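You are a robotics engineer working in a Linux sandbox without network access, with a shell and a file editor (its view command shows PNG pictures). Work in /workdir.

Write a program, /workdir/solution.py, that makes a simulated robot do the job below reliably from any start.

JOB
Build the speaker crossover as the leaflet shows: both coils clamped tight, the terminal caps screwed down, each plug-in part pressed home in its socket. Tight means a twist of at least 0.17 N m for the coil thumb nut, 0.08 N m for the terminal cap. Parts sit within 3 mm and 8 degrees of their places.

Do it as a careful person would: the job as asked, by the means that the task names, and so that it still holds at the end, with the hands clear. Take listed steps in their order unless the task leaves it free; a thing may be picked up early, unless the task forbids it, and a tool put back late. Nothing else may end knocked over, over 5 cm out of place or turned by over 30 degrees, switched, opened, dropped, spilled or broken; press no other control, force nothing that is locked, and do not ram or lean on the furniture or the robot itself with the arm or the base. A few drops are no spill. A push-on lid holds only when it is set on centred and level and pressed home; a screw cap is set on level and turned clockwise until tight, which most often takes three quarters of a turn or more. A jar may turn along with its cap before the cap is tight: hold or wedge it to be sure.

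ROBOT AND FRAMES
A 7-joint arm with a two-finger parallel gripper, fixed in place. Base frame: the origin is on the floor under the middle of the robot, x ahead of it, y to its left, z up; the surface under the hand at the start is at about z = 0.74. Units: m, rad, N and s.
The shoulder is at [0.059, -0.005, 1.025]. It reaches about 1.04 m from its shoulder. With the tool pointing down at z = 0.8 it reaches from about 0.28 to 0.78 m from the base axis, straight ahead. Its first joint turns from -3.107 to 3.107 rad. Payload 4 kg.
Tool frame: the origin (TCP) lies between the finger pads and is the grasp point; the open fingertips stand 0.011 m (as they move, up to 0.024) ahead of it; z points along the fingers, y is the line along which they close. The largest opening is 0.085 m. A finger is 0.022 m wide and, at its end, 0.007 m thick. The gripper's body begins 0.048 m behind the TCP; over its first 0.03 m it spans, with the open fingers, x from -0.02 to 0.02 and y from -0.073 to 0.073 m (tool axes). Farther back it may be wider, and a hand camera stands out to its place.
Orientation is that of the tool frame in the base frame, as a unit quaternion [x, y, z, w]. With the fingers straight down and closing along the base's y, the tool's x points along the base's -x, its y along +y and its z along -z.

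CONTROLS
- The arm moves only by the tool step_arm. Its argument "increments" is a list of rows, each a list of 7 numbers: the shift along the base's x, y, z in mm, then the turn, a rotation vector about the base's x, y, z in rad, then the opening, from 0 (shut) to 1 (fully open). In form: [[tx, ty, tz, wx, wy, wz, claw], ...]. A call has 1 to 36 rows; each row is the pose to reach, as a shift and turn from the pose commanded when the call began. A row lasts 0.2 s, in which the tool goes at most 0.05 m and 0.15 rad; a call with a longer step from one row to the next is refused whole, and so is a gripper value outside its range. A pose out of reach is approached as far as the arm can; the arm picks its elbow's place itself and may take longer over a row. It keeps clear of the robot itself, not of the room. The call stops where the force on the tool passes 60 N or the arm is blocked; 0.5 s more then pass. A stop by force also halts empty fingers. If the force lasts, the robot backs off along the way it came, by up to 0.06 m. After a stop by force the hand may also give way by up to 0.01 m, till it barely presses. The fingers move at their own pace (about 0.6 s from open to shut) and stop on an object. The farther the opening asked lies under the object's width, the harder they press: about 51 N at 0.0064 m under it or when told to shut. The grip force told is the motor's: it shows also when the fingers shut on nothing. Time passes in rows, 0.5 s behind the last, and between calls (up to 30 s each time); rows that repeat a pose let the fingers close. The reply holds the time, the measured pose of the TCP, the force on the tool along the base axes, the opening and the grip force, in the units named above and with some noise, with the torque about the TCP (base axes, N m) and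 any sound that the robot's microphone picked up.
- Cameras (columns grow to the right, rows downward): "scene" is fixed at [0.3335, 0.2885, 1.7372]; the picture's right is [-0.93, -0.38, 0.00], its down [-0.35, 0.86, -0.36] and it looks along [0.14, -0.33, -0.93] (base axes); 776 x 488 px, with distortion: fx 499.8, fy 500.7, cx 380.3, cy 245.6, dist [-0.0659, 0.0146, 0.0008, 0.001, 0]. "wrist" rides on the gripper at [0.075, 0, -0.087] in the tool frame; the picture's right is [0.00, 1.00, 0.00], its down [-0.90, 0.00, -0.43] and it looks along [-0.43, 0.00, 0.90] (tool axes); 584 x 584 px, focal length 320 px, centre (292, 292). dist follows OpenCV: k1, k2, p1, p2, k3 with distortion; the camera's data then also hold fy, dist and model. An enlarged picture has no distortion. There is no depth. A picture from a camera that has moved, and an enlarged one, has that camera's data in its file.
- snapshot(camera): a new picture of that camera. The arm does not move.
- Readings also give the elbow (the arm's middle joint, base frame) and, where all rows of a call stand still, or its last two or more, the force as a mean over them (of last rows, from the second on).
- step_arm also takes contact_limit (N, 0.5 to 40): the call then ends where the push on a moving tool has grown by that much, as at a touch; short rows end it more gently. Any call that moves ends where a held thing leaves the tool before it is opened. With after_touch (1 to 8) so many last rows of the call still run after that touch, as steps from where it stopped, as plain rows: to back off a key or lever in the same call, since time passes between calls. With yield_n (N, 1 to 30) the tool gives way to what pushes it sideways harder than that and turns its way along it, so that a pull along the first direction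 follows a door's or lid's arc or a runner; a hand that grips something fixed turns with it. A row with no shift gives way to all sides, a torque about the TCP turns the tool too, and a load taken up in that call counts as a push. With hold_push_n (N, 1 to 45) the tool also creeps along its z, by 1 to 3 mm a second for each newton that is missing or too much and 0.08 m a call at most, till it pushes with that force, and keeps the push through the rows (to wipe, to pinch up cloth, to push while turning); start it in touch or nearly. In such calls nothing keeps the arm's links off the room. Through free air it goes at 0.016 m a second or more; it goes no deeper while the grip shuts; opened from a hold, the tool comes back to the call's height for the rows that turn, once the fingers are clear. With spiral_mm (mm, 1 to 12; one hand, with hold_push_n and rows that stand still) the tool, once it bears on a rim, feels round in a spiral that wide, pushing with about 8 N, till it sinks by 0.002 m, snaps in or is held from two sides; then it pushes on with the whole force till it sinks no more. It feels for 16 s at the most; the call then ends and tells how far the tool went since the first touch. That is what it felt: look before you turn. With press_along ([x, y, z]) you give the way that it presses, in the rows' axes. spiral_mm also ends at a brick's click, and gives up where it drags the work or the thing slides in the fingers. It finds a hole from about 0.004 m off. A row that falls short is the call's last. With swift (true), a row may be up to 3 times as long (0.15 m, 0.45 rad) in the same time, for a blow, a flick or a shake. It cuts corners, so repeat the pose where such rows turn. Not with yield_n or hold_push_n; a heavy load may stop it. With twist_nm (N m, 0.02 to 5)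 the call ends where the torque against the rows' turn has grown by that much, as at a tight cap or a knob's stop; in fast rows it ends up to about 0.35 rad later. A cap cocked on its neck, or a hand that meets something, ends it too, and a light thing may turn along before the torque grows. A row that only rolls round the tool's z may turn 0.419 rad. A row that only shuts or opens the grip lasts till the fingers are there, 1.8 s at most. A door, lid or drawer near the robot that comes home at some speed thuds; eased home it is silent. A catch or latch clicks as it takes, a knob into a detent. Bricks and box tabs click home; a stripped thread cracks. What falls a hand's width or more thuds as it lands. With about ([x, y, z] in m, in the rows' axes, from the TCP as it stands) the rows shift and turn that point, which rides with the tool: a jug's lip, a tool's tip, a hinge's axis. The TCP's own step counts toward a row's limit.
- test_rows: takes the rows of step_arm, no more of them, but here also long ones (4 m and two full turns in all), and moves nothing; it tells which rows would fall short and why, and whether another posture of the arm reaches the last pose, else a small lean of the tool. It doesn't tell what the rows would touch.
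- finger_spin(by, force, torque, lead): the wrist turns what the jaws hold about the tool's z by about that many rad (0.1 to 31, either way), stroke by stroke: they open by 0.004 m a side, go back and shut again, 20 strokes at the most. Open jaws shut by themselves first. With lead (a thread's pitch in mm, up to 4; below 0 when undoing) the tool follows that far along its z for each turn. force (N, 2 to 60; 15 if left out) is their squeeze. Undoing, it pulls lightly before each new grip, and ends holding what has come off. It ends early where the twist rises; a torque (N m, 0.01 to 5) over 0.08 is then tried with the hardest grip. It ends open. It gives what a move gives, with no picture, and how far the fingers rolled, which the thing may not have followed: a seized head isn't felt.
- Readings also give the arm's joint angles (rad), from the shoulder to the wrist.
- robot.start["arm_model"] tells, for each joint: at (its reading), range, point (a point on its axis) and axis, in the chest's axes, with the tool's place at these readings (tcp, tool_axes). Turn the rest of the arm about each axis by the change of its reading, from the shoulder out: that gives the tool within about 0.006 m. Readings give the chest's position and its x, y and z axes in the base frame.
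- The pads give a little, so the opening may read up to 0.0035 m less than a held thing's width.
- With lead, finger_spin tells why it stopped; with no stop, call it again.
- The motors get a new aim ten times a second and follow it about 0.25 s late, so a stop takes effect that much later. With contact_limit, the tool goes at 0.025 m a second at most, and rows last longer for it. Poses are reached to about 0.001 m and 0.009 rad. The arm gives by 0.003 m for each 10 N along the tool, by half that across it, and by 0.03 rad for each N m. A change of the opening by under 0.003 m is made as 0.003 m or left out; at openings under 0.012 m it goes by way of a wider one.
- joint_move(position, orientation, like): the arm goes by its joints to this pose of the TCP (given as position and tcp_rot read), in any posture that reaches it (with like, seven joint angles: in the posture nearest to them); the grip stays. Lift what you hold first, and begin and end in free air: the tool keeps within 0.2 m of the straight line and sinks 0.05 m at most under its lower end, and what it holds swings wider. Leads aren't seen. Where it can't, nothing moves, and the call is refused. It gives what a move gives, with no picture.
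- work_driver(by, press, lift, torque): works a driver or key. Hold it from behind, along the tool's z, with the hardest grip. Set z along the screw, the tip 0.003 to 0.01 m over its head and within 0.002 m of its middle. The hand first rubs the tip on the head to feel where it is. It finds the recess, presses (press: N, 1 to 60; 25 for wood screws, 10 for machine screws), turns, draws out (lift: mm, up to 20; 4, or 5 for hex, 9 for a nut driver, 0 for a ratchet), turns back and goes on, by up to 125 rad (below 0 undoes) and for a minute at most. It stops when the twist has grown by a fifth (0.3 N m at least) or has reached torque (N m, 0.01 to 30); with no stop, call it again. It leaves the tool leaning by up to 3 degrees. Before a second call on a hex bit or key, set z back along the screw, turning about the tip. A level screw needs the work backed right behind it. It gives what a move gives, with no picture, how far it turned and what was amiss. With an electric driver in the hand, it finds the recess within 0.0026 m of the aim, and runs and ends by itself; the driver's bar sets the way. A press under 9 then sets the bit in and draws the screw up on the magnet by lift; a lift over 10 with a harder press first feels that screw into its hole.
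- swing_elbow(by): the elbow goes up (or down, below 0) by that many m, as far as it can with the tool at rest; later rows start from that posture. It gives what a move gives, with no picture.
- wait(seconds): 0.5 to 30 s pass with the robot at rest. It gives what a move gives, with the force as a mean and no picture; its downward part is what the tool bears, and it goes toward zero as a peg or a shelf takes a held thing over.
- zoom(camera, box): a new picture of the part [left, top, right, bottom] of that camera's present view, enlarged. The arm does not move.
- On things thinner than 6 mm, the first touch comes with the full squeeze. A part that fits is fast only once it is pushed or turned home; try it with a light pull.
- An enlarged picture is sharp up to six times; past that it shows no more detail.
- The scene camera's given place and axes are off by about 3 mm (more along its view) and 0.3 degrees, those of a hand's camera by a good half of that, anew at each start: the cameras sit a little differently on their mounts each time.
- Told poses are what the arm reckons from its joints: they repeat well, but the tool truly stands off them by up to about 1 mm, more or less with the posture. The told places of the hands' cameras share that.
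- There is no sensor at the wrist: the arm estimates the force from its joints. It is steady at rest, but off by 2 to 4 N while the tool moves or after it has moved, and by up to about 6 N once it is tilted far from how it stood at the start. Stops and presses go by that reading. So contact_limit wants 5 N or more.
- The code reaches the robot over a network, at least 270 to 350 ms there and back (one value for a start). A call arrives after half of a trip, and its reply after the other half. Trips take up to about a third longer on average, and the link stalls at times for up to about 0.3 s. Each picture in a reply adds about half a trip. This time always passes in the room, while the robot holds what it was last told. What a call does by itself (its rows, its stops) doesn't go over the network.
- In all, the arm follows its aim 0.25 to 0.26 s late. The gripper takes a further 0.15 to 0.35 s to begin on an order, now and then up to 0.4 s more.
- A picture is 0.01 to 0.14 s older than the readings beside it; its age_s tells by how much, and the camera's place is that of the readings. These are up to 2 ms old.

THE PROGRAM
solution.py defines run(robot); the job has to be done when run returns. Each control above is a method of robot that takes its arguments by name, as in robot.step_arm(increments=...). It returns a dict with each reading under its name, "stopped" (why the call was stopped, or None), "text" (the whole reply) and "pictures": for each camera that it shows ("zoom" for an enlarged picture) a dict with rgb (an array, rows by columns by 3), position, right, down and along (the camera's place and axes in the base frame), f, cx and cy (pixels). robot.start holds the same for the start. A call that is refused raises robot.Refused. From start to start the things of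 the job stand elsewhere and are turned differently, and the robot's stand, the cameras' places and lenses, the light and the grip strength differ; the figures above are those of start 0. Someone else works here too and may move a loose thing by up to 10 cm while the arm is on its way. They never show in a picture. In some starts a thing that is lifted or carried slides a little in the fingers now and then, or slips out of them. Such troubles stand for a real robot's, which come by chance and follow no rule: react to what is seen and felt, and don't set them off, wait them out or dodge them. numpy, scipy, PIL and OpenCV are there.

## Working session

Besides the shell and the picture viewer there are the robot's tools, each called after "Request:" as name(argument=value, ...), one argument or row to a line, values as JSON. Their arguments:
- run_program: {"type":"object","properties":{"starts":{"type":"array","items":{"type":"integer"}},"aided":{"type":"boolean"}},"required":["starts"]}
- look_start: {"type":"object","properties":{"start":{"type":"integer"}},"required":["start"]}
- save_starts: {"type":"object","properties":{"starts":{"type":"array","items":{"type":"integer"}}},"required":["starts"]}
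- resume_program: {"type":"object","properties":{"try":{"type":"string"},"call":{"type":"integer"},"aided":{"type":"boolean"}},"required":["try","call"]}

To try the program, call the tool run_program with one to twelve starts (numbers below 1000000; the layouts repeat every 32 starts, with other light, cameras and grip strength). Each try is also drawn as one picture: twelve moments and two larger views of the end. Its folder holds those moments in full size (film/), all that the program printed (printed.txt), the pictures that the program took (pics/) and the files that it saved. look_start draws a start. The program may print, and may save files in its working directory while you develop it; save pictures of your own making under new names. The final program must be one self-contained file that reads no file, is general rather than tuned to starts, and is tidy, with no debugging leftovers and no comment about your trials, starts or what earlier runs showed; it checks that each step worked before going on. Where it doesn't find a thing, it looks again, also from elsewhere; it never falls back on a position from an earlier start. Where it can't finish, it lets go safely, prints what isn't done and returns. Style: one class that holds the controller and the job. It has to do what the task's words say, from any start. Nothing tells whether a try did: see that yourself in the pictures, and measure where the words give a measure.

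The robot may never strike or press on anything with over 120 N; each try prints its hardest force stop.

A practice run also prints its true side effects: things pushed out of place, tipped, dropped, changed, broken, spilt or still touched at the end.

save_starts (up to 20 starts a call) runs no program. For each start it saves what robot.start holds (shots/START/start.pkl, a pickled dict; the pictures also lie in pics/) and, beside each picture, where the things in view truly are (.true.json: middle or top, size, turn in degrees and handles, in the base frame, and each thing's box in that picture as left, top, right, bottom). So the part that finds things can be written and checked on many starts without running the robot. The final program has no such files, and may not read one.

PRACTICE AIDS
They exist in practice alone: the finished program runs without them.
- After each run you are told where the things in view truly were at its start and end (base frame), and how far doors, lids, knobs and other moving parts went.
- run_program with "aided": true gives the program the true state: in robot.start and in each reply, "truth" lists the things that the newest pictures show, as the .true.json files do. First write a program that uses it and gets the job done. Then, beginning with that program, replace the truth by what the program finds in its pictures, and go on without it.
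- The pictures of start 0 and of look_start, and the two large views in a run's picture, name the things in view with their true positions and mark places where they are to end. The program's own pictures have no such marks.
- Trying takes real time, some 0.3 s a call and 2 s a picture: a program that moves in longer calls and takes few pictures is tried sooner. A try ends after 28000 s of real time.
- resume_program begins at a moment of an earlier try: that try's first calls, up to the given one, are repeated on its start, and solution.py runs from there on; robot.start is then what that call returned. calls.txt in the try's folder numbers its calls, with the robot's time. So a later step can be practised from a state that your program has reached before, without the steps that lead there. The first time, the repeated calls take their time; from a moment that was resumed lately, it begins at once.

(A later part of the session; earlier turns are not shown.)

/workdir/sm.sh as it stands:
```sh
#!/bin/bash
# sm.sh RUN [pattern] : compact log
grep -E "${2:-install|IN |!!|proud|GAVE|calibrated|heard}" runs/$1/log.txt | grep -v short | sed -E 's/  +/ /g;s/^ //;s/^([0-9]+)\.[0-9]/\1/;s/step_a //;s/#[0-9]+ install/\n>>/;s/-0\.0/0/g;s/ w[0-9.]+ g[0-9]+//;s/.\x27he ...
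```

Request:
run_program(
  starts=[0,1,2,4,5,7,9,15],
  aided=true,
)

```text
start 0: the program ran to its end; ended at 2542 s after 1009 calls; force stops 0; side effects: none; picture: runs/027_start0/film.png
truly, at the start (base frame, m): large copper coil middle [0.635, 0.247, 0.762], turned 157.0 degrees; coil clamp disc middle [0.572, 0.323, 0.753], turned 9.0 degrees; small copper coil middle [0.701, 0.129, 0.757], turned 11.0 degrees; coil clamp disc middle [0.365, 0.123, 0.753], turned -20.0 degrees; coil thumb nut middle [0.422, 0.158, 0.755], turned 3.0 degrees; coil thumb nut middle [0.432, 0.276, 0.755], turned 4.0 degrees; terminal cap middle [0.395, -0.113, 0.758], turned -135.0 degrees; terminal cap middle [0.543, 0.217, 0.758], turned 73.0 degrees; bass capacitor middle [0.703, -0.096, 0.753], turned -16.0 degrees; midrange capacitor middle [0.66, -0.217, 0.749], turned 9.0 degrees; film capacitor middle [0.604, -0.188, 0.756], turned -99.0 degrees; cement resistor middle [0.389, -0.367, 0.745], turned -118.0 degrees; cement resistor middle [0.316, -0.161, 0.754], turned 3.0 degrees; speaker relay middle [0.338, -0.28, 0.758], turned -121.0 degrees; speaker fuse middle [0.483, -0.324, 0.754], turned 65.0 degrees; grey job board middle [0.5, 0.0, 0.749], turned -98.0 degrees
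truly, at the end (base frame, m): large copper coil middle [0.598, 0.067, 0.774], turned 132.0 degrees; coil clamp disc middle [0.598, 0.067, 0.791], turned -11.0 degrees; small copper coil middle [0.588, -0.004, 0.772], turned 0.0 degrees; coil clamp disc middle [0.588, -0.004, 0.787], turned -30.0 degrees; coil thumb nut middle [0.589, -0.004, 0.797], turned -26.0 degrees; coil thumb nut middle [0.599, 0.067, 0.801], turned -28.0 degrees; terminal cap middle [0.59, -0.065, 0.778], turned -125.0 degrees; terminal cap middle [0.584, -0.11, 0.778], turned 36.0 degrees; bass capacitor middle [0.528, 0.085, 0.786], turned 82.0 degrees; midrange capacitor middle [0.643, 0.196, 0.758], turned -98.0 degrees; film capacitor middle [0.516, -0.004, 0.779], turned -98.0 degrees; cement resistor middle [0.533, -0.053, 0.778], turned -98.0 degrees; cement resistor middle [0.496, -0.047, 0.778], turned -98.0 degrees; speaker relay middle [0.527, -0.097, 0.779], turned -98.0 degrees; speaker fuse middle [0.49, -0.091, 0.777], turned -98.0 degrees; crossover board middle [0.556, -0.008, 0.777], turned -98.0 degrees
gave up midrange capacitor
The crossover is built.

start 1: the program ran to its end; ended at 4679 s after 1987 calls; force stops 0; side effects: none; picture: runs/027_start1/film.png
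truly, at the start (base frame, m): large copper coil middle [0.69, 0.313, 0.762], turned 5.0 degrees; coil clamp disc middle [0.417, 0.481, 0.753], turned -86.0 degrees; small copper coil middle [0.725, 0.38, 0.76], turned -164.0 degrees; coil clamp disc middle [0.567, 0.41, 0.753], turned 153.0 degrees; coil thumb nut middle [0.591, 0.456, 0.755], turned -107.0 degrees; coil thumb nut middle [0.384, 0.154, 0.755], turned 38.0 degrees; terminal cap middle [0.45, 0.254, 0.758], turned 55.0 degrees; terminal cap middle [0.451, 0.364, 0.758], turned 150.0 degrees; bass capacitor middle [0.783, 0.283, 0.753], turned 37.0 degrees; midrange capacitor middle [0.565, -0.023, 0.758], turned -31.0 degrees; film capacitor middle [0.643, -0.111, 0.756], turned -145.0 degrees; cement resistor middle [0.622, -0.179, 0.754], turned -108.0 degrees; cement resistor middle [0.662, -0.192, 0.754], turned 7.0 degrees; speaker relay middle [0.354, -0.017, 0.753], turned -171.0 degrees; speaker fuse middle [0.38, 0.055, 0.754], turned 56.0 degrees; grey job board middle [0.547, 0.154, 0.749], turned -95.0 degrees
truly, at the end (base frame, m): large copper coil middle [0.645, 0.227, 0.774], turned -3.0 degrees; coil clamp disc middle [0.638, 0.155, 0.787], turned -131.0 degrees; small copper coil middle [0.638, 0.155, 0.772], turned 180.0 degrees; coil clamp disc middle [0.645, 0.227, 0.791], turned 123.0 degrees; coil thumb nut middle [0.645, 0.227, 0.801], turned -143.0 degrees; coil thumb nut middle [0.638, 0.155, 0.797], turned 15.0 degrees; terminal cap middle [0.642, 0.094, 0.778], turned 40.0 degrees; terminal cap middle [0.637, 0.049, 0.778], turned 116.0 degrees; bass capacitor middle [0.422, 0.207, 0.762], turned 74.0 degrees; midrange capacitor middle [0.464, 0.305, 0.758], turned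 -176.0 degrees; film capacitor middle [0.565, 0.153, 0.778], turned 84.0 degrees; cement resistor middle [0.585, 0.104, 0.778], turned -96.0 degrees; cement resistor middle [0.547, 0.108, 0.778], turned -96.0 degrees; speaker relay middle [0.443, 0.092, 0.755], turned -6.0 degrees; speaker fuse middle [0.542, 0.064, 0.777], turned 84.0 degrees; grey job board middle [0.549, 0.155, 0.749], turned -96.0 degrees
gave up relay
gave up midrange capacitor
gave up bass capacitor
The crossover is built.

start 2: the program ran to its end; ended at 3902 s after 1782 calls; force stops 0; side effects: none; picture: runs/027_start2/film.png
truly, at the start (base frame, m): large copper coil middle [0.61, 0.277, 0.762], turned -6.0 degrees; coil clamp disc middle [0.743, 0.419, 0.753], turned -86.0 degrees; small copper coil middle [0.724, 0.364, 0.76], turned -148.0 degrees; coil clamp disc middle [0.368, 0.024, 0.753], turned 13.0 degrees; coil thumb nut middle [0.467, 0.226, 0.755], turned -128.0 degrees; coil thumb nut middle [0.45, 0.414, 0.755], turned 166.0 degrees; terminal cap middle [0.525, 0.366, 0.758], turned 29.0 degrees; terminal cap middle [0.45, -0.153, 0.758], turned 166.0 degrees; bass capacitor middle [0.609, -0.154, 0.761], turned 21.0 degrees; midrange capacitor middle [0.67, -0.113, 0.758], turned 38.0 degrees; film capacitor middle [0.612, -0.221, 0.756], turned -139.0 degrees; cement resistor middle [0.412, -0.031, 0.754], turned -81.0 degrees; cement resistor middle [0.382, 0.116, 0.754], turned 17.0 degrees; speaker relay middle [0.472, 0.13, 0.755], turned 16.0 degrees; speaker fuse middle [0.531, -0.144, 0.754], turned 18.0 degrees
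truly, at the end (base frame, m): large copper coil middle [0.627, 0.169, 0.774], turned -17.0 degrees; coil clamp disc middle [0.627, 0.17, 0.791], turned -82.0 degrees; small copper coil middle [0.616, 0.099, 0.772], turned -169.0 degrees; coil clamp disc middle [0.616, 0.098, 0.787], turned 27.0 degrees; coil thumb nut middle [0.616, 0.098, 0.797], turned -158.0 degrees; coil thumb nut middle [0.627, 0.17, 0.801], turned 142.0 degrees; terminal cap middle [0.616, 0.038, 0.778], turned -9.0 degrees; terminal cap middle [0.609, -0.008, 0.778], turned -157.0 degrees; bass capacitor middle [0.456, 0.263, 0.762], turned -94.0 degrees; midrange capacitor middle [0.55, 0.144, 0.782], turned -99.0 degrees; film capacitor middle [0.543, 0.1, 0.78], turned -99.0 degrees; cement resistor middle [0.559, 0.051, 0.778], turned -99.0 degrees; cement resistor middle [0.522, 0.057, 0.778], turned 81.0 degrees; speaker relay middle [0.403, 0.088, 0.755], turned 52.0 degrees; speaker fuse middle [0.515, 0.014, 0.777], turned 81.0 degrees; grey job board middle [0.534, 0.1, 0.749], turned -97.0 degrees
gave up relay
gave up bass capacitor
The crossover is built.

start 4: the program ran to its end; ended at 3563 s after 1500 calls; force stops 0; side effects: none; picture: runs/027_start4/film.png
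truly, at the start (base frame, m): large copper coil middle [0.526, 0.368, 0.762], turned -52.0 degrees; coil clamp disc middle [0.433, 0.409, 0.753], turned 104.0 degrees; small copper coil middle [0.614, 0.379, 0.76], turned -44.0 degrees; coil clamp disc middle [0.346, 0.324, 0.753], turned -96.0 degrees; coil thumb nut middle [0.374, 0.224, 0.755], turned -13.0 degrees; coil thumb nut middle [0.599, 0.522, 0.755], turned -84.0 degrees; terminal cap middle [0.511, -0.047, 0.758], turned 37.0 degrees; terminal cap middle [0.4, 0.442, 0.758], turned -173.0 degrees; bass capacitor middle [0.704, 0.167, 0.76], turned -25.0 degrees; midrange capacitor middle [0.723, 0.138, 0.749], turned 24.0 degrees; film capacitor middle [0.692, 0.021, 0.756], turned 128.0 degrees; cement resistor middle [0.404, -0.046, 0.754], turned 134.0 degrees; cement resistor middle [0.714, -0.114, 0.754], turned -65.0 degrees; speaker relay middle [0.52, -0.117, 0.755], turned 56.0 degrees; speaker fuse middle [0.409, 0.004, 0.754], turned -159.0 degrees; grey job board middle [0.523, 0.178, 0.749], turned -81.0 degrees
truly, at the end (base frame, m): large copper coil middle [0.594, 0.269, 0.774], turned -75.0 degrees; coil clamp disc middle [0.593, 0.269, 0.791], turned 88.0 degrees; small copper coil middle [0.605, 0.198, 0.772], turned -55.0 degrees; coil clamp disc middle [0.605, 0.198, 0.787], turned -128.0 degrees; coil thumb nut middle [0.594, 0.27, 0.801], turned -25.0 degrees; coil thumb nut middle [0.605, 0.199, 0.797], turned -135.0 degrees; terminal cap middle [0.624, 0.141, 0.778], turned 56.0 degrees; terminal cap middle [0.631, 0.095, 0.778], turned 146.0 degrees; bass capacitor middle [0.425, 0.173, 0.762], turned -12.0 degrees; midrange capacitor middle [0.573, 0.347, 0.758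], turned -33.0 degrees; film capacitor middle [0.535, 0.178, 0.778], turned -81.0 degrees; cement resistor middle [0.566, 0.136, 0.778], turned -81.0 degrees; cement resistor middle [0.528, 0.13, 0.778], turned -81.0 degrees; speaker relay middle [0.614, 0.044, 0.767], turned -78.0 degrees; speaker fuse middle [0.535, 0.087, 0.777], turned -81.0 degrees; grey job board middle [0.524, 0.178, 0.749], turned -81.0 degrees
gave up relay
gave up midrange capacitor
gave up bass capacitor
The crossover is built.

start 5: the program did not end by itself; ended at 1725 s after 630 calls; force stops 0; side effects: cross small is still touched; picture: runs/027_start5/film.png
truly, at the start (base frame, m): large copper coil middle [0.592, 0.477, 0.762], turned -79.0 degrees; coil clamp disc middle [0.376, 0.359, 0.753], turned 158.0 degrees; small copper coil middle [0.685, 0.415, 0.76], turned 134.0 degrees; coil clamp disc middle [0.469, 0.176, 0.753], turned 110.0 degrees; coil thumb nut middle [0.406, 0.457, 0.755], turned 71.0 degrees; coil thumb nut middle [0.536, 0.329, 0.755], turned -102.0 degrees; terminal cap middle [0.436, 0.114, 0.758], turned -122.0 degrees; terminal cap middle [0.372, 0.287, 0.758], turned -52.0 degrees; bass capacitor middle [0.736, -0.075, 0.761], turned -18.0 degrees; midrange capacitor middle [0.766, 0.061, 0.752], turned 72.0 degrees; film capacitor middle [0.641, -0.094, 0.756], turned -2.0 degrees; cement resistor middle [0.441, 0.294, 0.754], turned -111.0 degrees; cement resistor middle [0.439, -0.026, 0.754], turned 87.0 degrees; speaker relay middle [0.649, -0.137, 0.755], turned 82.0 degrees; speaker fuse middle [0.412, -0.04, 0.748], turned -49.0 degrees; grey job board middle [0.558, 0.176, 0.749], turned -79.0 degrees
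truly, at the end (base frame, m): large copper coil middle [0.629, 0.271, 0.774], turned -99.0 degrees; coil clamp disc middle [0.63, 0.27, 0.791], turned 146.0 degrees; small copper coil middle [0.642, 0.2, 0.772], turned 125.0 degrees; coil clamp disc middle [0.643, 0.2, 0.787], turned 95.0 degrees; coil thumb nut middle [0.629, 0.27, 0.801], turned 20.0 degrees; coil thumb nut middle [0.643, 0.2, 0.797], turned -120.0 degrees; terminal cap middle [0.663, 0.142, 0.778], turned -120.0 degrees; terminal cap middle [0.672, 0.097, 0.778], turned -92.0 degrees; bass capacitor middle [0.737, -0.075, 0.762], turned -18.0 degrees; midrange capacitor middle [0.567, 0.222, 0.809], turned 100.0 degrees; film capacitor middle [0.574, 0.176, 0.779], turned 101.0 degrees; cement resistor middle [0.606, 0.136, 0.778], turned 101.0 degrees; cement resistor middle [0.568, 0.129, 0.778], turned 101.0 degrees; speaker relay middle [0.614, 0.093, 0.779], turned 101.0 degrees; speaker fuse middle [0.576, 0.086, 0.777], turned 101.0 degrees; crossover board middle [0.613, 0.186, 0.777], turned -79.0 degrees

start 7: the program ran to its end; ended at 2847 s after 1189 calls; force stops 0; side effects: none; picture: runs/027_start7/film.png
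truly, at the start (base frame, m): large copper coil middle [0.595, 0.414, 0.762], turned 134.0 degrees; coil clamp disc middle [0.469, 0.546, 0.752], turned 83.0 degrees; small copper coil middle [0.628, 0.291, 0.758], turned -66.0 degrees; coil clamp disc middle [0.403, 0.124, 0.753], turned -63.0 degrees; coil thumb nut middle [0.565, 0.527, 0.755], turned 177.0 degrees; coil thumb nut middle [0.37, 0.312, 0.755], turned -128.0 degrees; terminal cap middle [0.323, 0.308, 0.758], turned 87.0 degrees; terminal cap middle [0.542, -0.093, 0.758], turned -125.0 degrees; bass capacitor middle [0.663, 0.188, 0.752], turned 26.0 degrees; midrange capacitor middle [0.65, -0.014, 0.758], turned -14.0 degrees; film capacitor middle [0.628, 0.059, 0.756], turned 13.0 degrees; cement resistor middle [0.315, 0.235, 0.754], turned 24.0 degrees; cement resistor middle [0.399, 0.232, 0.754], turned -71.0 degrees; speaker relay middle [0.525, 0.02, 0.755], turned 149.0 degrees; speaker fuse middle [0.477, -0.121, 0.754], turned -163.0 degrees; crossover board middle [0.52, 0.197, 0.777], turned -80.0 degrees
truly, at the end (base frame, m): large copper coil middle [0.538, 0.282, 0.774], turned 138.0 degrees; coil clamp disc middle [0.538, 0.283, 0.791], turned 52.0 degrees; small copper coil middle [0.551, 0.212, 0.772], turned -71.0 degrees; coil clamp disc middle [0.551, 0.212, 0.787], turned -50.0 degrees; coil thumb nut middle [0.538, 0.282, 0.801], turned 160.0 degrees; coil thumb nut middle [0.551, 0.211, 0.797], turned -163.0 degrees; terminal cap middle [0.572, 0.154, 0.778], turned 60.0 degrees; terminal cap middle [0.58, 0.109, 0.778], turned -108.0 degrees; bass capacitor middle [0.466, 0.278, 0.786], turned 100.0 degrees; midrange capacitor middle [0.384, 0.394, 0.758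], turned -70.0 degrees; film capacitor middle [0.51, 0.179, 0.768], turned -94.0 degrees; cement resistor middle [0.514, 0.148, 0.778], turned 100.0 degrees; cement resistor middle [0.476, 0.141, 0.778], turned -80.0 degrees; speaker relay middle [0.445, 0.087, 0.758], turned -80.0 degrees; speaker fuse middle [0.484, 0.098, 0.777], turned -80.0 degrees; crossover board middle [0.521, 0.198, 0.777], turned -80.0 degrees
gave up relay
gave up midrange capacitor
The crossover is built.

start 9: the program ran to its end; ended at 3199 s after 1323 calls; force stops 0; side effects: none; picture: runs/027_start9/film.png
truly, at the start (base frame, m): large copper coil middle [0.796, 0.349, 0.762], turned 177.0 degrees; coil clamp disc middle [0.524, 0.257, 0.753], turned -86.0 degrees; small copper coil middle [0.735, 0.234, 0.76], turned 59.0 degrees; coil clamp disc middle [0.463, 0.187, 0.753], turned 173.0 degrees; coil thumb nut middle [0.79, 0.415, 0.75], turned -5.0 degrees; coil thumb nut middle [0.47, 0.027, 0.755], turned -87.0 degrees; terminal cap middle [0.634, 0.242, 0.758], turned 22.0 degrees; terminal cap middle [0.457, 0.304, 0.758], turned 86.0 degrees; bass capacitor middle [0.68, -0.114, 0.762], turned 59.0 degrees; midrange capacitor middle [0.555, -0.139, 0.758], turned 138.0 degrees; film capacitor middle [0.628, -0.229, 0.756], turned 118.0 degrees; cement resistor middle [0.475, 0.235, 0.754], turned -134.0 degrees; cement resistor middle [0.394, -0.143, 0.754], turned 159.0 degrees; speaker relay middle [0.398, -0.081, 0.755], turned -88.0 degrees; speaker fuse middle [0.49, -0.263, 0.749], turned -131.0 degrees; grey job board middle [0.581, 0.094, 0.749], turned -102.0 degrees
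truly, at the end (base frame, m): large copper coil middle [0.683, 0.154, 0.774], turned 172.0 degrees; coil clamp disc middle [0.669, 0.083, 0.787], turned -116.0 degrees; small copper coil middle [0.669, 0.084, 0.772], turned 45.0 degrees; coil clamp disc middle [0.683, 0.154, 0.791], turned 160.0 degrees; coil thumb nut middle [0.669, 0.084, 0.797], turned 15.0 degrees; coil thumb nut middle [0.683, 0.154, 0.801], turned -71.0 degrees; terminal cap middle [0.667, 0.023, 0.778], turned 5.0 degrees; terminal cap middle [0.658, -0.022, 0.778], turned 52.0 degrees; bass capacitor middle [0.516, 0.223, 0.762], turned 65.0 degrees; midrange capacitor middle [0.596, 0.901, 0.749], turned 92.0 degrees; film capacitor middle [0.597, 0.088, 0.778], turned 79.0 degrees; cement resistor middle [0.611, 0.039, 0.778], turned 79.0 degrees; cement resistor middle [0.574, 0.046, 0.778], turned 79.0 degrees; speaker relay middle [0.602, -0.005, 0.778], turned 79.0 degrees; speaker fuse middle [0.565, 0.003, 0.777], turned 79.0 degrees; crossover board middle [0.636, 0.082, 0.777], turned -101.0 degrees
gave up midrange capacitor
gave up bass capacitor
The crossover is built.

start 15: the program ran to its end; ended at 2107 s after 771 calls; force stops 0; side effects: none; picture: runs/027_start15/film.png
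truly, at the start (base frame, m): large copper coil middle [0.745, 0.181, 0.76], turned 48.0 degrees; coil clamp disc middle [0.634, 0.333, 0.753], turned 25.0 degrees; small copper coil middle [0.742, 0.098, 0.751], turned 77.0 degrees; coil clamp disc middle [0.438, 0.319, 0.753], turned -151.0 degrees; coil thumb nut middle [0.459, 0.191, 0.755], turned 10.0 degrees; coil thumb nut middle [0.414, 0.078, 0.755], turned 90.0 degrees; terminal cap middle [0.466, 0.15, 0.758], turned 158.0 degrees; terminal cap middle [0.399, -0.038, 0.758], turned 138.0 degrees; bass capacitor middle [0.721, -0.263, 0.753], turned 34.0 degrees; midrange capacitor middle [0.522, -0.241, 0.758], turned -30.0 degrees; film capacitor middle [0.609, -0.174, 0.756], turned -102.0 degrees; cement resistor middle [0.48, 0.061, 0.754], turned -74.0 degrees; cement resistor middle [0.426, -0.122, 0.754], turned 179.0 degrees; speaker relay middle [0.353, -0.05, 0.755], turned -53.0 degrees; speaker fuse middle [0.396, -0.082, 0.754], turned -101.0 degrees; grey job board middle [0.528, 0.003, 0.749], turned -102.0 degrees
truly, at the end (base frame, m): large copper coil middle [0.629, 0.064, 0.774], turned 38.0 degrees; coil clamp disc middle [0.629, 0.064, 0.791], turned -6.0 degrees; small copper coil middle [0.615, -0.007, 0.772], turned 60.0 degrees; coil clamp disc middle [0.615, -0.007, 0.787], turned 163.0 degrees; coil thumb nut middle [0.63, 0.064, 0.801], turned -24.0 degrees; coil thumb nut middle [0.615, -0.007, 0.797], turned 96.0 degrees; terminal cap middle [0.613, -0.067, 0.778], turned 124.0 degrees; terminal cap middle [0.604, -0.112, 0.778], turned 125.0 degrees; bass capacitor middle [0.561, 0.087, 0.786], turned 78.0 degrees; midrange capacitor middle [0.552, 0.043, 0.781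], turned -102.0 degrees; film capacitor middle [0.543, -0.002, 0.779], turned -102.0 degrees; cement resistor middle [0.557, -0.052, 0.778], turned -102.0 degrees; cement resistor middle [0.52, -0.044, 0.778], turned -102.0 degrees; speaker relay middle [0.548, -0.095, 0.778], turned -102.0 degrees; speaker fuse middle [0.511, -0.087, 0.777], turned -102.0 degrees; crossover board middle [0.582, -0.008, 0.777], turned -102.0 degrees
The crossover is built.
```

```bash
cd /workdir; ls runs/027_start5; cat runs/027_start5/printed.txt | tail -20; tail -12 runs/027_start5/log.txt; tail -3 runs/027_start5/calls.txt | cut -c1-300
```

```text
calls.txt
film
film.png
log.txt
pics
printed.txt
solution.py
1651.6    #597 step_a [142.2 129.5 30.0] F[0 2 1] w17.6 g32  
1653.6 #598 set_down 
1662.6    #601 step_a 6 [68.7 -155.8 38.9] F[-0 2 3] w18.0 g32 row 14: TOUCH 
1671.9   seen [69.6 -154.6 17.8] z[0.71 0.70 -0.00] x[0.70 -0.71 -0.05] midrange  [0.58 0.65] flat err[0.1 -0.7 -0.5] tilt90
1671.9   grip [82.9 -142.5 32.7] z[-0.63 -0.59 -0.50] x[-0.33 -0.38 0.87] lean60 open14 direct=True strain0.5
1684.4    #613 step_a 10 [82.9 -142.3 32.6] F[-0 0 2] w31.9 g0  
1687.4    #615 step_a [82.9 -142.3 32.7] F[-0 1 2] w17.6 g31  
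1689.3 #616 mount midrange capacitor
1694.6   held F[2 3 2] d [0.2 0.1 0.3] rot [-1.1 0.1 6.5] err[0.4 -0.3 -0.8] tilt0/1
1694.6   socket [0.1 0.2 0.3]
1722.3   press 6.8:11 5.4:14 3.6:16 1.2:17 -2.5:14 -2.4:4 
1722.3   IN False [0.2 3.5 -3.8] lean30 head84
628 1722.3 s step_arm
629 1724.9 s step_arm
630 1725.2 s zoom
```

```bash
cd /workdir && W=700 ./sm.sh 027_start15 "install|IN |!!|proud|GAVE|calibrated|heard|press"; W=1500 ./sm.sh 027_start0 "install|IN |!!|proud|GAVE|calibrated|heard|press" | tail -8
```

```text
19 calibrated 12 [2.2 1.9 -0.2] 02|19 
>> large coil|160 IN True [-0.5 0.3 0.6] lean0 head88|172 proud -0.43|174 
>> small coil|213 IN True [0 0.4 0.7] lean0 head178|224 proud -0.43|226 
>> large coil's disc|266 IN True [-0.2 -0.4 0] lean0 head-129|278 proud -0.43|280 
>> small coil's disc|321 IN True [-0.1 0.0 0.2] lean0 head-17|333 proud -0.43|335 
>> large coil's thumb nut|359 !! the fingers missed it|454 IN True [0 0.1 5.5] lean0 head-114|637 proud -0.43|639 
>> small coil's thumb nut|677 IN True [0.1 0.3 6.2] lean0 head-174|870 proud -0.43|872 
>> red terminal cap|911 IN True [-0.1 0.4 3.5] lean0 head-163|1017 proud 0.07|1019 
>> black terminal cap|1056 IN True [0.3 0.4 3.6] lean0 head-17|1163 proud 0.17|1165 
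>> white resistor|1247 press 6.5:10 5.8:13 1.5:12 1.6:4 SNAP|1247 IN True [-0.1 0.5 0.1] lean30 head-90|1258 proud -0.33|1265 press 2.6:23 2.7:3 SNAP|1274 proud -0.13|1276 
>> grey resistor|1323 press 6.4:10 5.7:14 1.8:11 1.8:3 SNAP|1323 IN True [0.1 0.1 0.5] lean31 head-90|1334 proud -0.23|1342 press 2.6:26 2.8:4 SNAP|1351 proud -0.33|1353 
>> relay|1452 press 7.5:11 7.3:16 5.7:19 5.1:23 0.9:21 1.0:3 SNAP|1452 IN True [0.1 0 -0.5] lean30 head-90|1464 proud -0.33|1471 press 2.6:23 2.7:4 SNAP|1480 proud -0.33|1482 
>> fuse|1567 press 7.3:12 6.1:14 5.2:18 1.0:15 1.0:2 SNAP|1567 IN True [-0.5 1.4 -0.5] lean30 head-90|1579 proud 03|1586 press 2.3:24 2.8:4 SNAP|1595 proud -0.13|1597 
>> film capacitor|1657 press 7.7:12 7.4:16 6.1:20 5.6:24 4.5:27 3.6:30 2.0:33 1.9:38 -1.1:38 -1.4:4 |1657 IN False [-0.2 2.9 -2.8] lean35 head-90|1682 press 8.1:12 7.5:17 5.7:20 5.5:23 4.8:26 0.2:26 0.3:3 SNAP|1682 IN True [-0.1 1.6 -1.1] lean28 head-89|1693 proud 0.17|1700 press 2.7:23 2.8:4 SNAP|1710 proud 03|1712 
>> midrange capacitor|1829 press 5.1:9 2.7:10 -0.6:10 -0.7:2 |1829 IN False [-1.1 1.2 -2.1] lean40 head179|1857 press 5.3:9 3.0:12 0.7:13 -1.0:16 -0.9:4 |1857 IN False [1.2 0.8 -2.4] lean40 head178|1888 press 5.2:9 3.4:12 1.9:17 0.3:17 -1.1:21 -0.6:4 |1888 IN False [1.7 0.3 -2.1] lean40 head177|1891 !! it does not go on|1963 press 7.1:14 2.0:9 0:12 0:4 SNAP|1963 IN True [-0.7 0.3 -1.5] lean35 head174|1975 proud 03|1982 press 2.6:24 2.8:4 SNAP|1991 proud -0.43|1993 
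>> bass capacitor|2048 press 5.6:7 4.0:10 0:10 0:0 |2048 IN False [0 0.4 -1.4] lean30 head-105|2072 press 5.7:8 4.0:8 0.2:10 0.2:4 SNAP|2072 IN True [0.1 1.1 -1.3] lean30 head-109|2084 proud 1.07|2091 press 2.7:22 2.8:4 SNAP|2100 proud -0.23|2106 !! The crossover is built.|

>> white resistor|1216 press 6.4:10 5.7:14 1.8:12 1.9:4 SNAP|1216 IN True [0.3 0.1 0.4] lean30 head-90|1227 proud -0.17|1234 press 2.6:25 2.7:4 SNAP|1243 proud -0.57|1245 
>> grey resistor|1332 press 7.1:11 4.7:15 1.0:13 1.1:6 SNAP|1332 IN True [0.1 0.4 -0.4] lean30 head-90|1343 proud -0.37|1350 press 2.4:27 2.6:4 SNAP|1359 proud -0.37|1361 
>> relay|1449 press 8.0:15 8.0:18 7.6:24 5.6:26 4.9:30 0.2:27 0.4:3 SNAP|1449 IN True [-0.2 0.5 -1.0] lean30 head-90|1461 proud -0.27|1468 press 2.4:26 2.5:5 SNAP|1477 proud -0.37|1479 
>> fuse|1567 press 6.0:10 4.7:14 1.3:12 1.4:2 SNAP|1567 IN True [0.0 0.7 -0.1] lean30 head-90|1579 proud -0.47|1586 press 2.1:27 2.5:3 SNAP|1595 proud -0.67|1596 
>> film capacitor|1647 press 7.7:12 6.3:16 6.0:20 1.5:20 1.6:4 SNAP|1647 IN True [-0.4 -0.3 0.2] lean30 head-90|1658 proud -0.37|1665 press 2.4:26 2.5:3 SNAP|1675 proud -0.47|1677 
>> midrange capacitor|1782 press 8.0:15 5.2:15 2.1:17 -1.2:15 -1.0:5 |1782 IN False [0.8 1.7 -2.4] lean35 head44|1817 press 6.4:10 5.6:16 3.7:21 2.2:23 0.3:25 -0.2:32 -0.2:4 |1817 IN False [-4.5 -5.0 -1.7] lean42 head46|1857 press 2.0:3 0.7:5 -0.4:12 -0.3:4 |1857 IN False [0.3 0.4 -1.8] lean20 head52|1860 !! it does not go on|1899 calibrated 15 [0.3 0.9 0.0] 05|2005 press 7.5:12 6.1:18 3.1:15 0.4:18 -2.3:16 -2.1:1 |2005 IN False [-0.1 1.5 -3.7] lean30 head-120|2032 press 8.1:15 6.2:16 2.7:16 -0.1:17 -0.1:4 |2032 IN False [0.4 1.3 -1.6] lean30 head-118|2035 !! it has slid in the fingers|2116 press 6.7:10 4.8:15 2.8:16 0.2:14 -2.5:15 -2.5:1 |2116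 IN False [0.2 1.7 -4.0] lean30 head-120|2144 press 2.2:4 1.5:8 0.6:11 -1.5:13 -1.5:4 |2144 IN False [-0.4 0.2 -3.0] lean11 head-114|2171 press 3.3:6 2.2:11 0.5:12 -1.4:13 -1.4:4 |2171 IN False [-1.1 -0.9 -2.9] lean12 head-113|2174 !! it does not go on|2176 !! no room for the hand|2180 !! no room for the hand|2184 !! no room for the hand|2187 !! no room for the hand|2191 !! no room for the hand|2191 GAVE UP midrange capacitor|2207 
>> bass capacitor|2237 !! it slipped out of the fingers|2395 press 7.8:12 5.9:17 3.4:18 1.8:19 0.3:22 -3.3:23 -3.0:4 |2395 IN False [-0.3 0.9 -4.5] lean30 head147|2415 press 1.4:0 -1.7:-2 -2.7:-1 |2415 IN False [1.1 -0.4 -4.2] lean30 head146|2436 press 1.8:1 -1.9:-0 -2.0:1 |2436 IN False [-0.7 0.9 -3.5] lean30 head146|2438 !! it does not go on|2508 press 5.9:7 3.3:10 -0.7:9 -0.7:1 SNAP|2508 IN True [-0.6 0.6 -2.2] lean30 head146|2520 proud 0.43|2527 press 2.2:24 2.2:4 SNAP|2536 proud -0.57|2542 !! The crossover is built.|
```

```bash
cd /workdir && for s in 1 2 4; do echo "=== $s"; W=1300 ./sm.sh 027_start$s "install|IN |!!|GAVE|calibrated|heard|press" | grep -E "relay|film|midr|bass"; done
```

```text
=== 1
>> relay|1390 press 8.1:14 7.8:18 7.6:22 7.1:27 5.7:28 3.9:30 2.7:32 1.0:34 -1.4:35 -0.6:4 |1390 IN False [-0.1 4.9 -2.0] lean30 head-90|1417 press 3.1:5 2.5:8 2.1:13 1.8:17 1.6:22 1.6:27 -0.6:29 -0.6:4 |1417 IN False [-0.1 1.1 -2.1] lean6 head-88|1446 press 2.6:3 2.5:9 2.5:14 2.5:19 2.5:24 1.9:28 0.5:29 -1.9:29 -2.8:1 |1446 IN False [0.1 3.2 -4.3] lean6 head-90|1448 !! it does not go on|1450 !! no room for the hand|1454 !! no room for the hand|1458 !! no room for the hand|1461 !! no room for the hand|1465 !! no room for the hand|1468 !! no room for the hand|1472 !! no room for the hand|1472 GAVE UP relay|1476 
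>> film capacitor|1654 press 7.1:13 5.7:16 5.0:21 1.1:19 1.3:3 SNAP|1654 IN True [-0.1 0.4 -0.3] lean40 head90|1674 press 1.8:24 1.9:4 SNAP|1685 
>> midrange capacitor|1758 press 7.0:13 5.1:15 2.2:14 -0.6:14 -0.1:5 |1758 IN False [0.1 0.4 -1.6] lean35 head8|1790 press 7.3:12 5.0:13 2.3:14 0.6:16 -0.1:19 -0.1:4 |1790 IN False [-3.2 -0.3 -1.6] lean35 head6|1841 press 8.5:16 7.3:16 5.4:17 3.9:20 3.2:23 3.0:30 2.8:33 2.8:39 2.5:42 2.4:47 2.6:4 |1841 IN True [-6.4 4.2 1.1] lean26 head6|1853 !! it is not in its place|1907 !! it was not found|2121 press 6.3:12 4.7:14 2.4:15 -0.4:16 -0.2:4 |2121 IN False [0.8 0.8 -1.7] lean30 head32|2149 press 6.5:12 5.2:15 1.6:14 -1.4:14 -1.3:5 |2149 IN False [1.0 0.9 -2.8] lean30 head26|2151 !! it has slid in the fingers|2220 calibrated 33 [0.0 0.0 0.0] 00|2289 press 9.0:16 8.4:20 7.8:21 5.4:24 2.6:24 0.6:26 -2.1:27 -1.9:4 |2289 IN False [-1.2 3.6 -3.4] lean30 head31|2320 press 7.2:13 5.9:17 4.2:16 0.9:17 -1.9:18 -1.8:5 |2320 IN False [0.4 0.9 -3.3] lean30 head39|2323 !! it has slid in the fingers|2393 calibrated 33 [0.0 0.0 0.0] 00|2451 press 6.6:9 4.4:12 2.2:14 -0.4:12 -0.3:3 |2451 IN False [2.2 2.0 -1.7] lean30 head32|2479 press 7.3:12 5.6:14 2.6:15 -0.4:14 -0.3:4 |2479 IN False [0.1 -0.1 -1.8] lean41 head33|2507 press 6.1:12 4.2:13 1.5:14 -1.4:13 -1.3:4 |2507 IN False [0.2 -0.1 -2.7] lean41 head34|2509 !! it does not go on|2578 calibrated 33 [0.0 0.0 0.0] 00|2638 press 6.9:12 5.0:13 2.9:17 -
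>> bass capacitor|3147 calibrated 29 [0.0 0.0 0.0] 00|3232 press 7.5:10 5.0:11 2.7:11 0:12 0.1:3 |3232 IN False [-2.1 1.3 -1.5] lean30 head161|3271 press 9.1:13 9.0:15 8.9:19 7.5:23 4.9:24 1.4:22 -0.3:23 0.1:2 |3271 IN False [-1.1 2.8 -1.3] lean30 head163|3291 press 2.0:-1 -1.8:-0 -2.0:-1 |3291 IN False [-0.1 -1.0 -3.5] lean30 head158|3294 !! it does not go on|3368 calibrated 36 [0.0 0.0 0.0] 00|3427 press 7.5:8 5.0:13 2.6:10 0.3:12 -2.8:12 -2.6:2 |3427 IN False [-2.2 1.1 -4.0] lean35 head167|3466 press 8.4:10 8.3:14 8.2:21 7.5:22 4.4:21 2.7:25 -0.4:23 0.0:1 |3466 IN False [-1.4 3.6 -1.4] lean35 head169|3514 press 8.1:11 8.0:16 7.7:20 7.4:23 5.9:27 4.1:29 2.3:32 0.3:35 -1.1:40 -0.7:2 |3514 IN False [11.0 -0.1 -2.2] lean35 head168|3517 !! it does not go on|3589 calibrated 32 [0.0 0.0 0.0] 00|3652 press 7.1:8 5.4:10 2.5:11 0.4:10 -2.1:12 -1.9:0 |3652 IN False [0.1 2.5 -3.4] lean30 head167|3692 press 3.7:4 3.6:7 3.6:13 3.2:17 2.6:21 1.0:22 -1.5:23 -1.1:3 |3692 IN False [-1.0 4.2 -2.5] lean30 head167|3711 press 1.2:-1 -1.5:-1 -1.4:2 |3711 IN False [-0.2 0.4 -3.0] lean30 head167|3714 !! it does not go on|3786 calibrated 32 [0.0 0.0 0.0] 00|3843 press 6.8:9 4.8:7 2.1:9 -0.9:9 -0.7:3 |3843 IN False [-1.2 3.4 -2.1] lean30 head180|3883 press 9.0:13 8.6:18 6.9:19 4.9:19 3.1:23 1.4:24 -1.5:
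=== 2
>> relay|1392 calibrated 17 [0.1 0.6 0.0] 01|1488 press 8.3:12 8.2:17 8.0:21 6.2:24 5.8:30 3.6:29 2.3:32 -0.3:33 -0.4:0 |1488 IN False [0.4 4.0 -1.9] lean30 head-90|1515 press 3.6:5 3.1:8 2.4:14 2.1:18 2.1:24 0.5:28 -0.7:31 -0.7:2 |1515 IN False [0.0 0.9 -2.2] lean7 head-89|1542 press 2.6:1 2.5:8 2.5:13 2.5:19 2.5:24 1.8:28 0.2:30 -2.3:31 -3.3:2 |1542 IN False [0.5 3.1 -4.7] lean7 head-91|1545 !! it does not go on|1547 !! no room for the hand|1550 !! no room for the hand|1621 !! no route for the arm|1743 press 8.4:18 7.8:24 7.4:30 5.6:31 4.3:33 2.1:34 -0.8:35 -0.4:5 |1743 IN False [0.5 2.9 -1.9] lean30 head90|1745 !! it has slid in the fingers|1833 press 7.9:16 7.6:21 7.2:28 6.5:30 4.4:31 3.4:34 1.1:35 -0.9:38 -0.8:6 |1833 IN False [0.6 4.4 -2.2] lean30 head90|1836 !! it has slid in the fingers|1878 calibrated 15 [-0.7 -1.3 0.0] -0.80|1970 press 7.2:15 7.1:22 6.7:27 6.5:31 4.3:32 3.3:35 1.2:36 -1.4:36 -0.9:6 |1970 IN False [0.2 4.0 -2.2] lean30 head90|1972 !! it has slid in the fingers|2048 press 7.5:16 7.5:22 7.3:28 6.5:27 4.5:29 3.0:33 0.5:36 -2.6:34 -2.4:6 |2048 IN False [0.5 4.8 -3.9] lean30 head90|2051 !! it has slid in the fingers|2051 GAVE UP relay|2068 
>> film capacitor|2371 press 8.1:13 7.9:19 7.7:22 6.2:26 4.9:29 3.4:30 1.7:32 -1.0:33 -1.0:4 |2371 IN False [-0.2 4.1 -2.5] lean30 head-90|2399 press 7.7:12 7.6:18 7.4:23 5.6:24 4.4:28 2.4:30 1.3:32 -1.8:34 -1.8:4 |2399 IN False [0.2 3.4 -3.3] lean18 head-90|2402 !! it has slid in the fingers|2448 calibrated 18 [0.4 -3.4 0.0] -0.16|2500 press 8.3:15 8.2:20 7.9:25 5.8:26 4.4:28 3.5:31 1.9:33 -0.2:34 -0.2:4 |2500 IN False [-0.4 4.0 -1.8] lean30 head-90|2528 press 8.0:14 7.7:18 6.4:23 6.0:28 5.1:30 3.3:33 0.6:31 -0.3:34 -0.6:2 |2528 IN False [-0.7 3.1 -2.1] lean16 head-90|2560 press 7.4:15 7.0:20 6.9:24 5.5:26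 4.2:28 2.1:29 1.6:34 1.5:40 1.4:45 1.4:50 1.6:4 |2560 IN True [-0.8 2.6 0.1] lean4 head-91|2581 press 6.6:24 6.1:27 1.8:27 1.9:5 SNAP|2592 
>> midrange capacitor|2679 press 5.1:11 3.1:12 -1.5:10 -1.4:5 |2679 IN False [-1.5 0.5 -2.7] lean35 head-168|2706 press 5.2:10 3.1:12 0.0:13 -1.4:13 -1.4:4 |2706 IN False [-0.4 0.9 -2.9] lean35 head-172|2737 press 8.2:17 7.7:21 2.4:17 0.7:20 -0.2:23 -0.2:6 |2737 IN False [-0.2 0.7 -1.6] lean35 head-172|2740 !! it does not go on|2810 press 5.5:11 3.7:10 -1.1:9 -1.1:5 SNAP|2810 IN True [-1.2 0.8 -2.5] lean30 head-171|2829 press 1.8:25 1.9:5 SNAP|2840 
>> bass capacitor|2861 !! the fingers met something|2907 calibrated 25 [0.0 0.0 0.0] 0.00|2965 !! it slipped out of the fingers|3073 press 7.3:11 5.3:13 2.4:11 -1.0:12 -0.9:3 |3073 IN False [-0.7 0.3 -2.4] lean30 head-166|3101 press 3.4:6 2.5:9 1.6:11 -1.0:13 -0.9:4 |3101 IN False [0.3 0.5 -2.4] lean30 head-160|3128 press 3.2:4 3.2:10 2.9:15 -1.4:13 -1.3:4 |3128 IN False [-1.7 -0.7 -2.8] lean30 head-156|3131 !! it does not go on|3191 calibrated 25 [0.0 0.0 0.0] 0.00|3244 press 7.2:12 5.6:12 3.2:14 -0.7:14 -0.6:5 |3244 IN False [-0.1 0.2 -2.1] lean30 head-149|3271 press 3.4:4 2.6:9 1.5:11 -0.4:16 -0.3:5 |3271 IN False [-0.5 -0.3 -1.7] lean30 head-142|3299 press 4.7:6 3.3:10 1.1:11 -0.6:14 -0.5:4 |3299 IN False [0.1 0.4 -2.0] lean30 head-141|3301 !! it does not go on|3361 calibrated 25 [0.0 0.0 0.0] 0.00|3417 press 8.1:13 6.2:13 4.2:15 1.1:15 -2.7:14 -2.6:1 |3417 IN False [-1.1 0.1 -4.1] lean30 head-149|3437 press 0.6:2 -0.1:4 -0.1:4 |3437 IN False [-0.5 1.0 -1.6] lean30 head-145|3457 press 2.0:-0 0:6 0:5 |3457 IN False [-0.3 0.2 -1.5] lean30 head-147|3460 !! it does not go on|3520 calibrated 25 [0.0 0.0 0.0] 0.00|3572 press 7.5:10 5.4:12 2.8:11 -1.0:13 -0.9:4 |3572 IN False [-1.0 1.2 -2.4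] lean30 head-141|3575 !! it has slid in the fingers|3636 calibrated 25 [0.0 0.0 0.0] 0.00|369
=== 4
>> relay|1459 !! the fingers missed it|1608 press 8.0:13 7.7:16 7.5:22 7.1:26 5.2:28 4.0:29 2.2:32 0.5:32 -2.0:34 -1.5:5 |1608 IN False [0.1 4.5 -3.0] lean30 head-90|1640 press 6.4:2 6.0:6 5.6:10 5.5:15 5.4:20 5.0:25 3.7:27 3.6:31 3.5:36 3.4:41 3.4:-7 |1640 IN True [0.2 -1.9 0.8] lean36 head-90|1662 !! it is not in its place|1804 press 8.1:13 7.9:16 7.4:21 7.1:26 5.6:26 3.9:28 2.7:32 0.9:33 -1.5:34 -0.8:2 |1804 IN False [0.1 4.3 -2.3] lean30 head-90|1808 !! out of reach|1909 press 8.0:11 7.7:14 7.5:20 7.1:24 5.9:27 4.4:30 2.5:30 1.1:32 -1.0:33 -1.2:0 |1909 IN False [-0.1 4.7 -2.7] lean30 head-90|1937 press 3.7:5 2.9:9 2.2:13 1.9:16 1.7:21 1.8:27 0.3:30 -1.1:31 -1.1:1 |1937 IN False [0.2 2.4 -2.7] lean30 head-90|1970 press 7.9:2 5.2:3 4.4:5 4.3:9 4.2:14 4.0:19 3.9:24 2.3:27 2.0:31 1.9:36 2.0:-9 |1970 IN False [0.4 -1.3 -0.7] lean36 head-90|1973 !! it does not go on|1974 !! no room for the hand|1978 !! no room for the hand|1982 !! no room for the hand|1985 !! no room for the hand|1985 GAVE UP relay|1989 
>> film capacitor|2169 press 6.9:12 5.9:16 5.6:20 1.7:18 1.8:1 SNAP|2169 IN True [0.0 0.3 0.3] lean30 head-90|2187 press 2.3:24 2.4:4 SNAP|2198 
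>> midrange capacitor|2218 !! the fingers met something|2244 !! the fingers met something|2339 press 6.9:10 4.8:15 1.6:14 -1.2:14 -1.2:4 |2339 IN False [-1.9 1.1 -2.6] lean30 head-26|2366 press 5.9:7 5.1:13 3.1:13 -0.1:15 1.1:5 |2366 IN False [-2.3 1.1 -0.3] lean23 head-26|2397 press 7.0:13 4.8:13 3.0:13 1.2:16 -1.0:18 -1.0:3 |2397 IN False [-2.8 1.4 -2.4] lean23 head-22|2399 !! it does not go on|2401 !! no room for the hand|2405 !! no room for the hand|2408 !! no room for the hand|2412 !! no room for the hand|2415 !! no room for the hand|2415 GAVE UP midrange capacitor|2419 
>> bass capacitor|2479 !! the fingers met something|2535 press 5.4:10 3.1:6 0.9:10 -2.3:10 -2.2:4 |2535 IN False [-0.9 0.1 -3.7] lean40 head-4|2566 press 5.5:8 3.4:11 1.5:14 0.2:15 -1.3:15 -1.3:3 |2566 IN False [-5.3 0.6 -2.9] lean40 head-8|2569 !! it has slid in the fingers|2640 press 6.3:11 3.8:12 1.4:13 -2.4:11 -2.4:4 |2640 IN False [-0.4 0.2 -3.8] lean30 head-15|2667 press 2.5:2 1.5:6 0.4:10 -2.1:10 -2.1:2 |2667 IN False [-1.2 0.4 -3.6] lean30 head-12|2669 !! it has slid in the fingers|2730 calibrated 26 [0.0 0.0 0.0] 00|2783 press 6.5:9 3.2:10 1.3:13 -1.5:12 -1.4:4 |2783 IN False [-0.8 0.6 -2.9] lean30 head-18|2810 press 3.2:6 2.0:8 1.5:14 -2.3:11 -2.3:3 |2810 IN False [-1.1 0.5 -3.8] lean30 head-16|2837 press 2.1:3 1.4:7 0.4:12 -2.5:14 -2.4:7 |2837 IN False [0.0 0.0 -3.9] lean30 head-21|2839 !! it does not go on|2899 calibrated 26 [0.0 0.0 0.0] 00|2953 press 6.4:11 3.8:10 1.5:11 -1.4:11 -1.4:1 |2953 IN False [-1.2 0.9 -2.8] lean30 head-19|2976 press 2.7:6 1.9:8 -0.3:12 -0.3:5 |2976 IN False [-0.8 0.6 -1.7] lean30 head-21|3003 press 2.6:3 1.3:8 0.2:10 -2.4:10 -2.4:1 |3003 IN False [-0.8 0.2 -3.9] lean30 head-26|3006 !! it does not go on|3066 calibrated 26 [0.0 0.0 0.0] 00|3119 press 6.5:10 3.8:9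 1.6:12 -1.6:11 -1.7:3 |3119 IN False [-0.8 0.8 -3.2] lean30 head-59|3154 press 2
```

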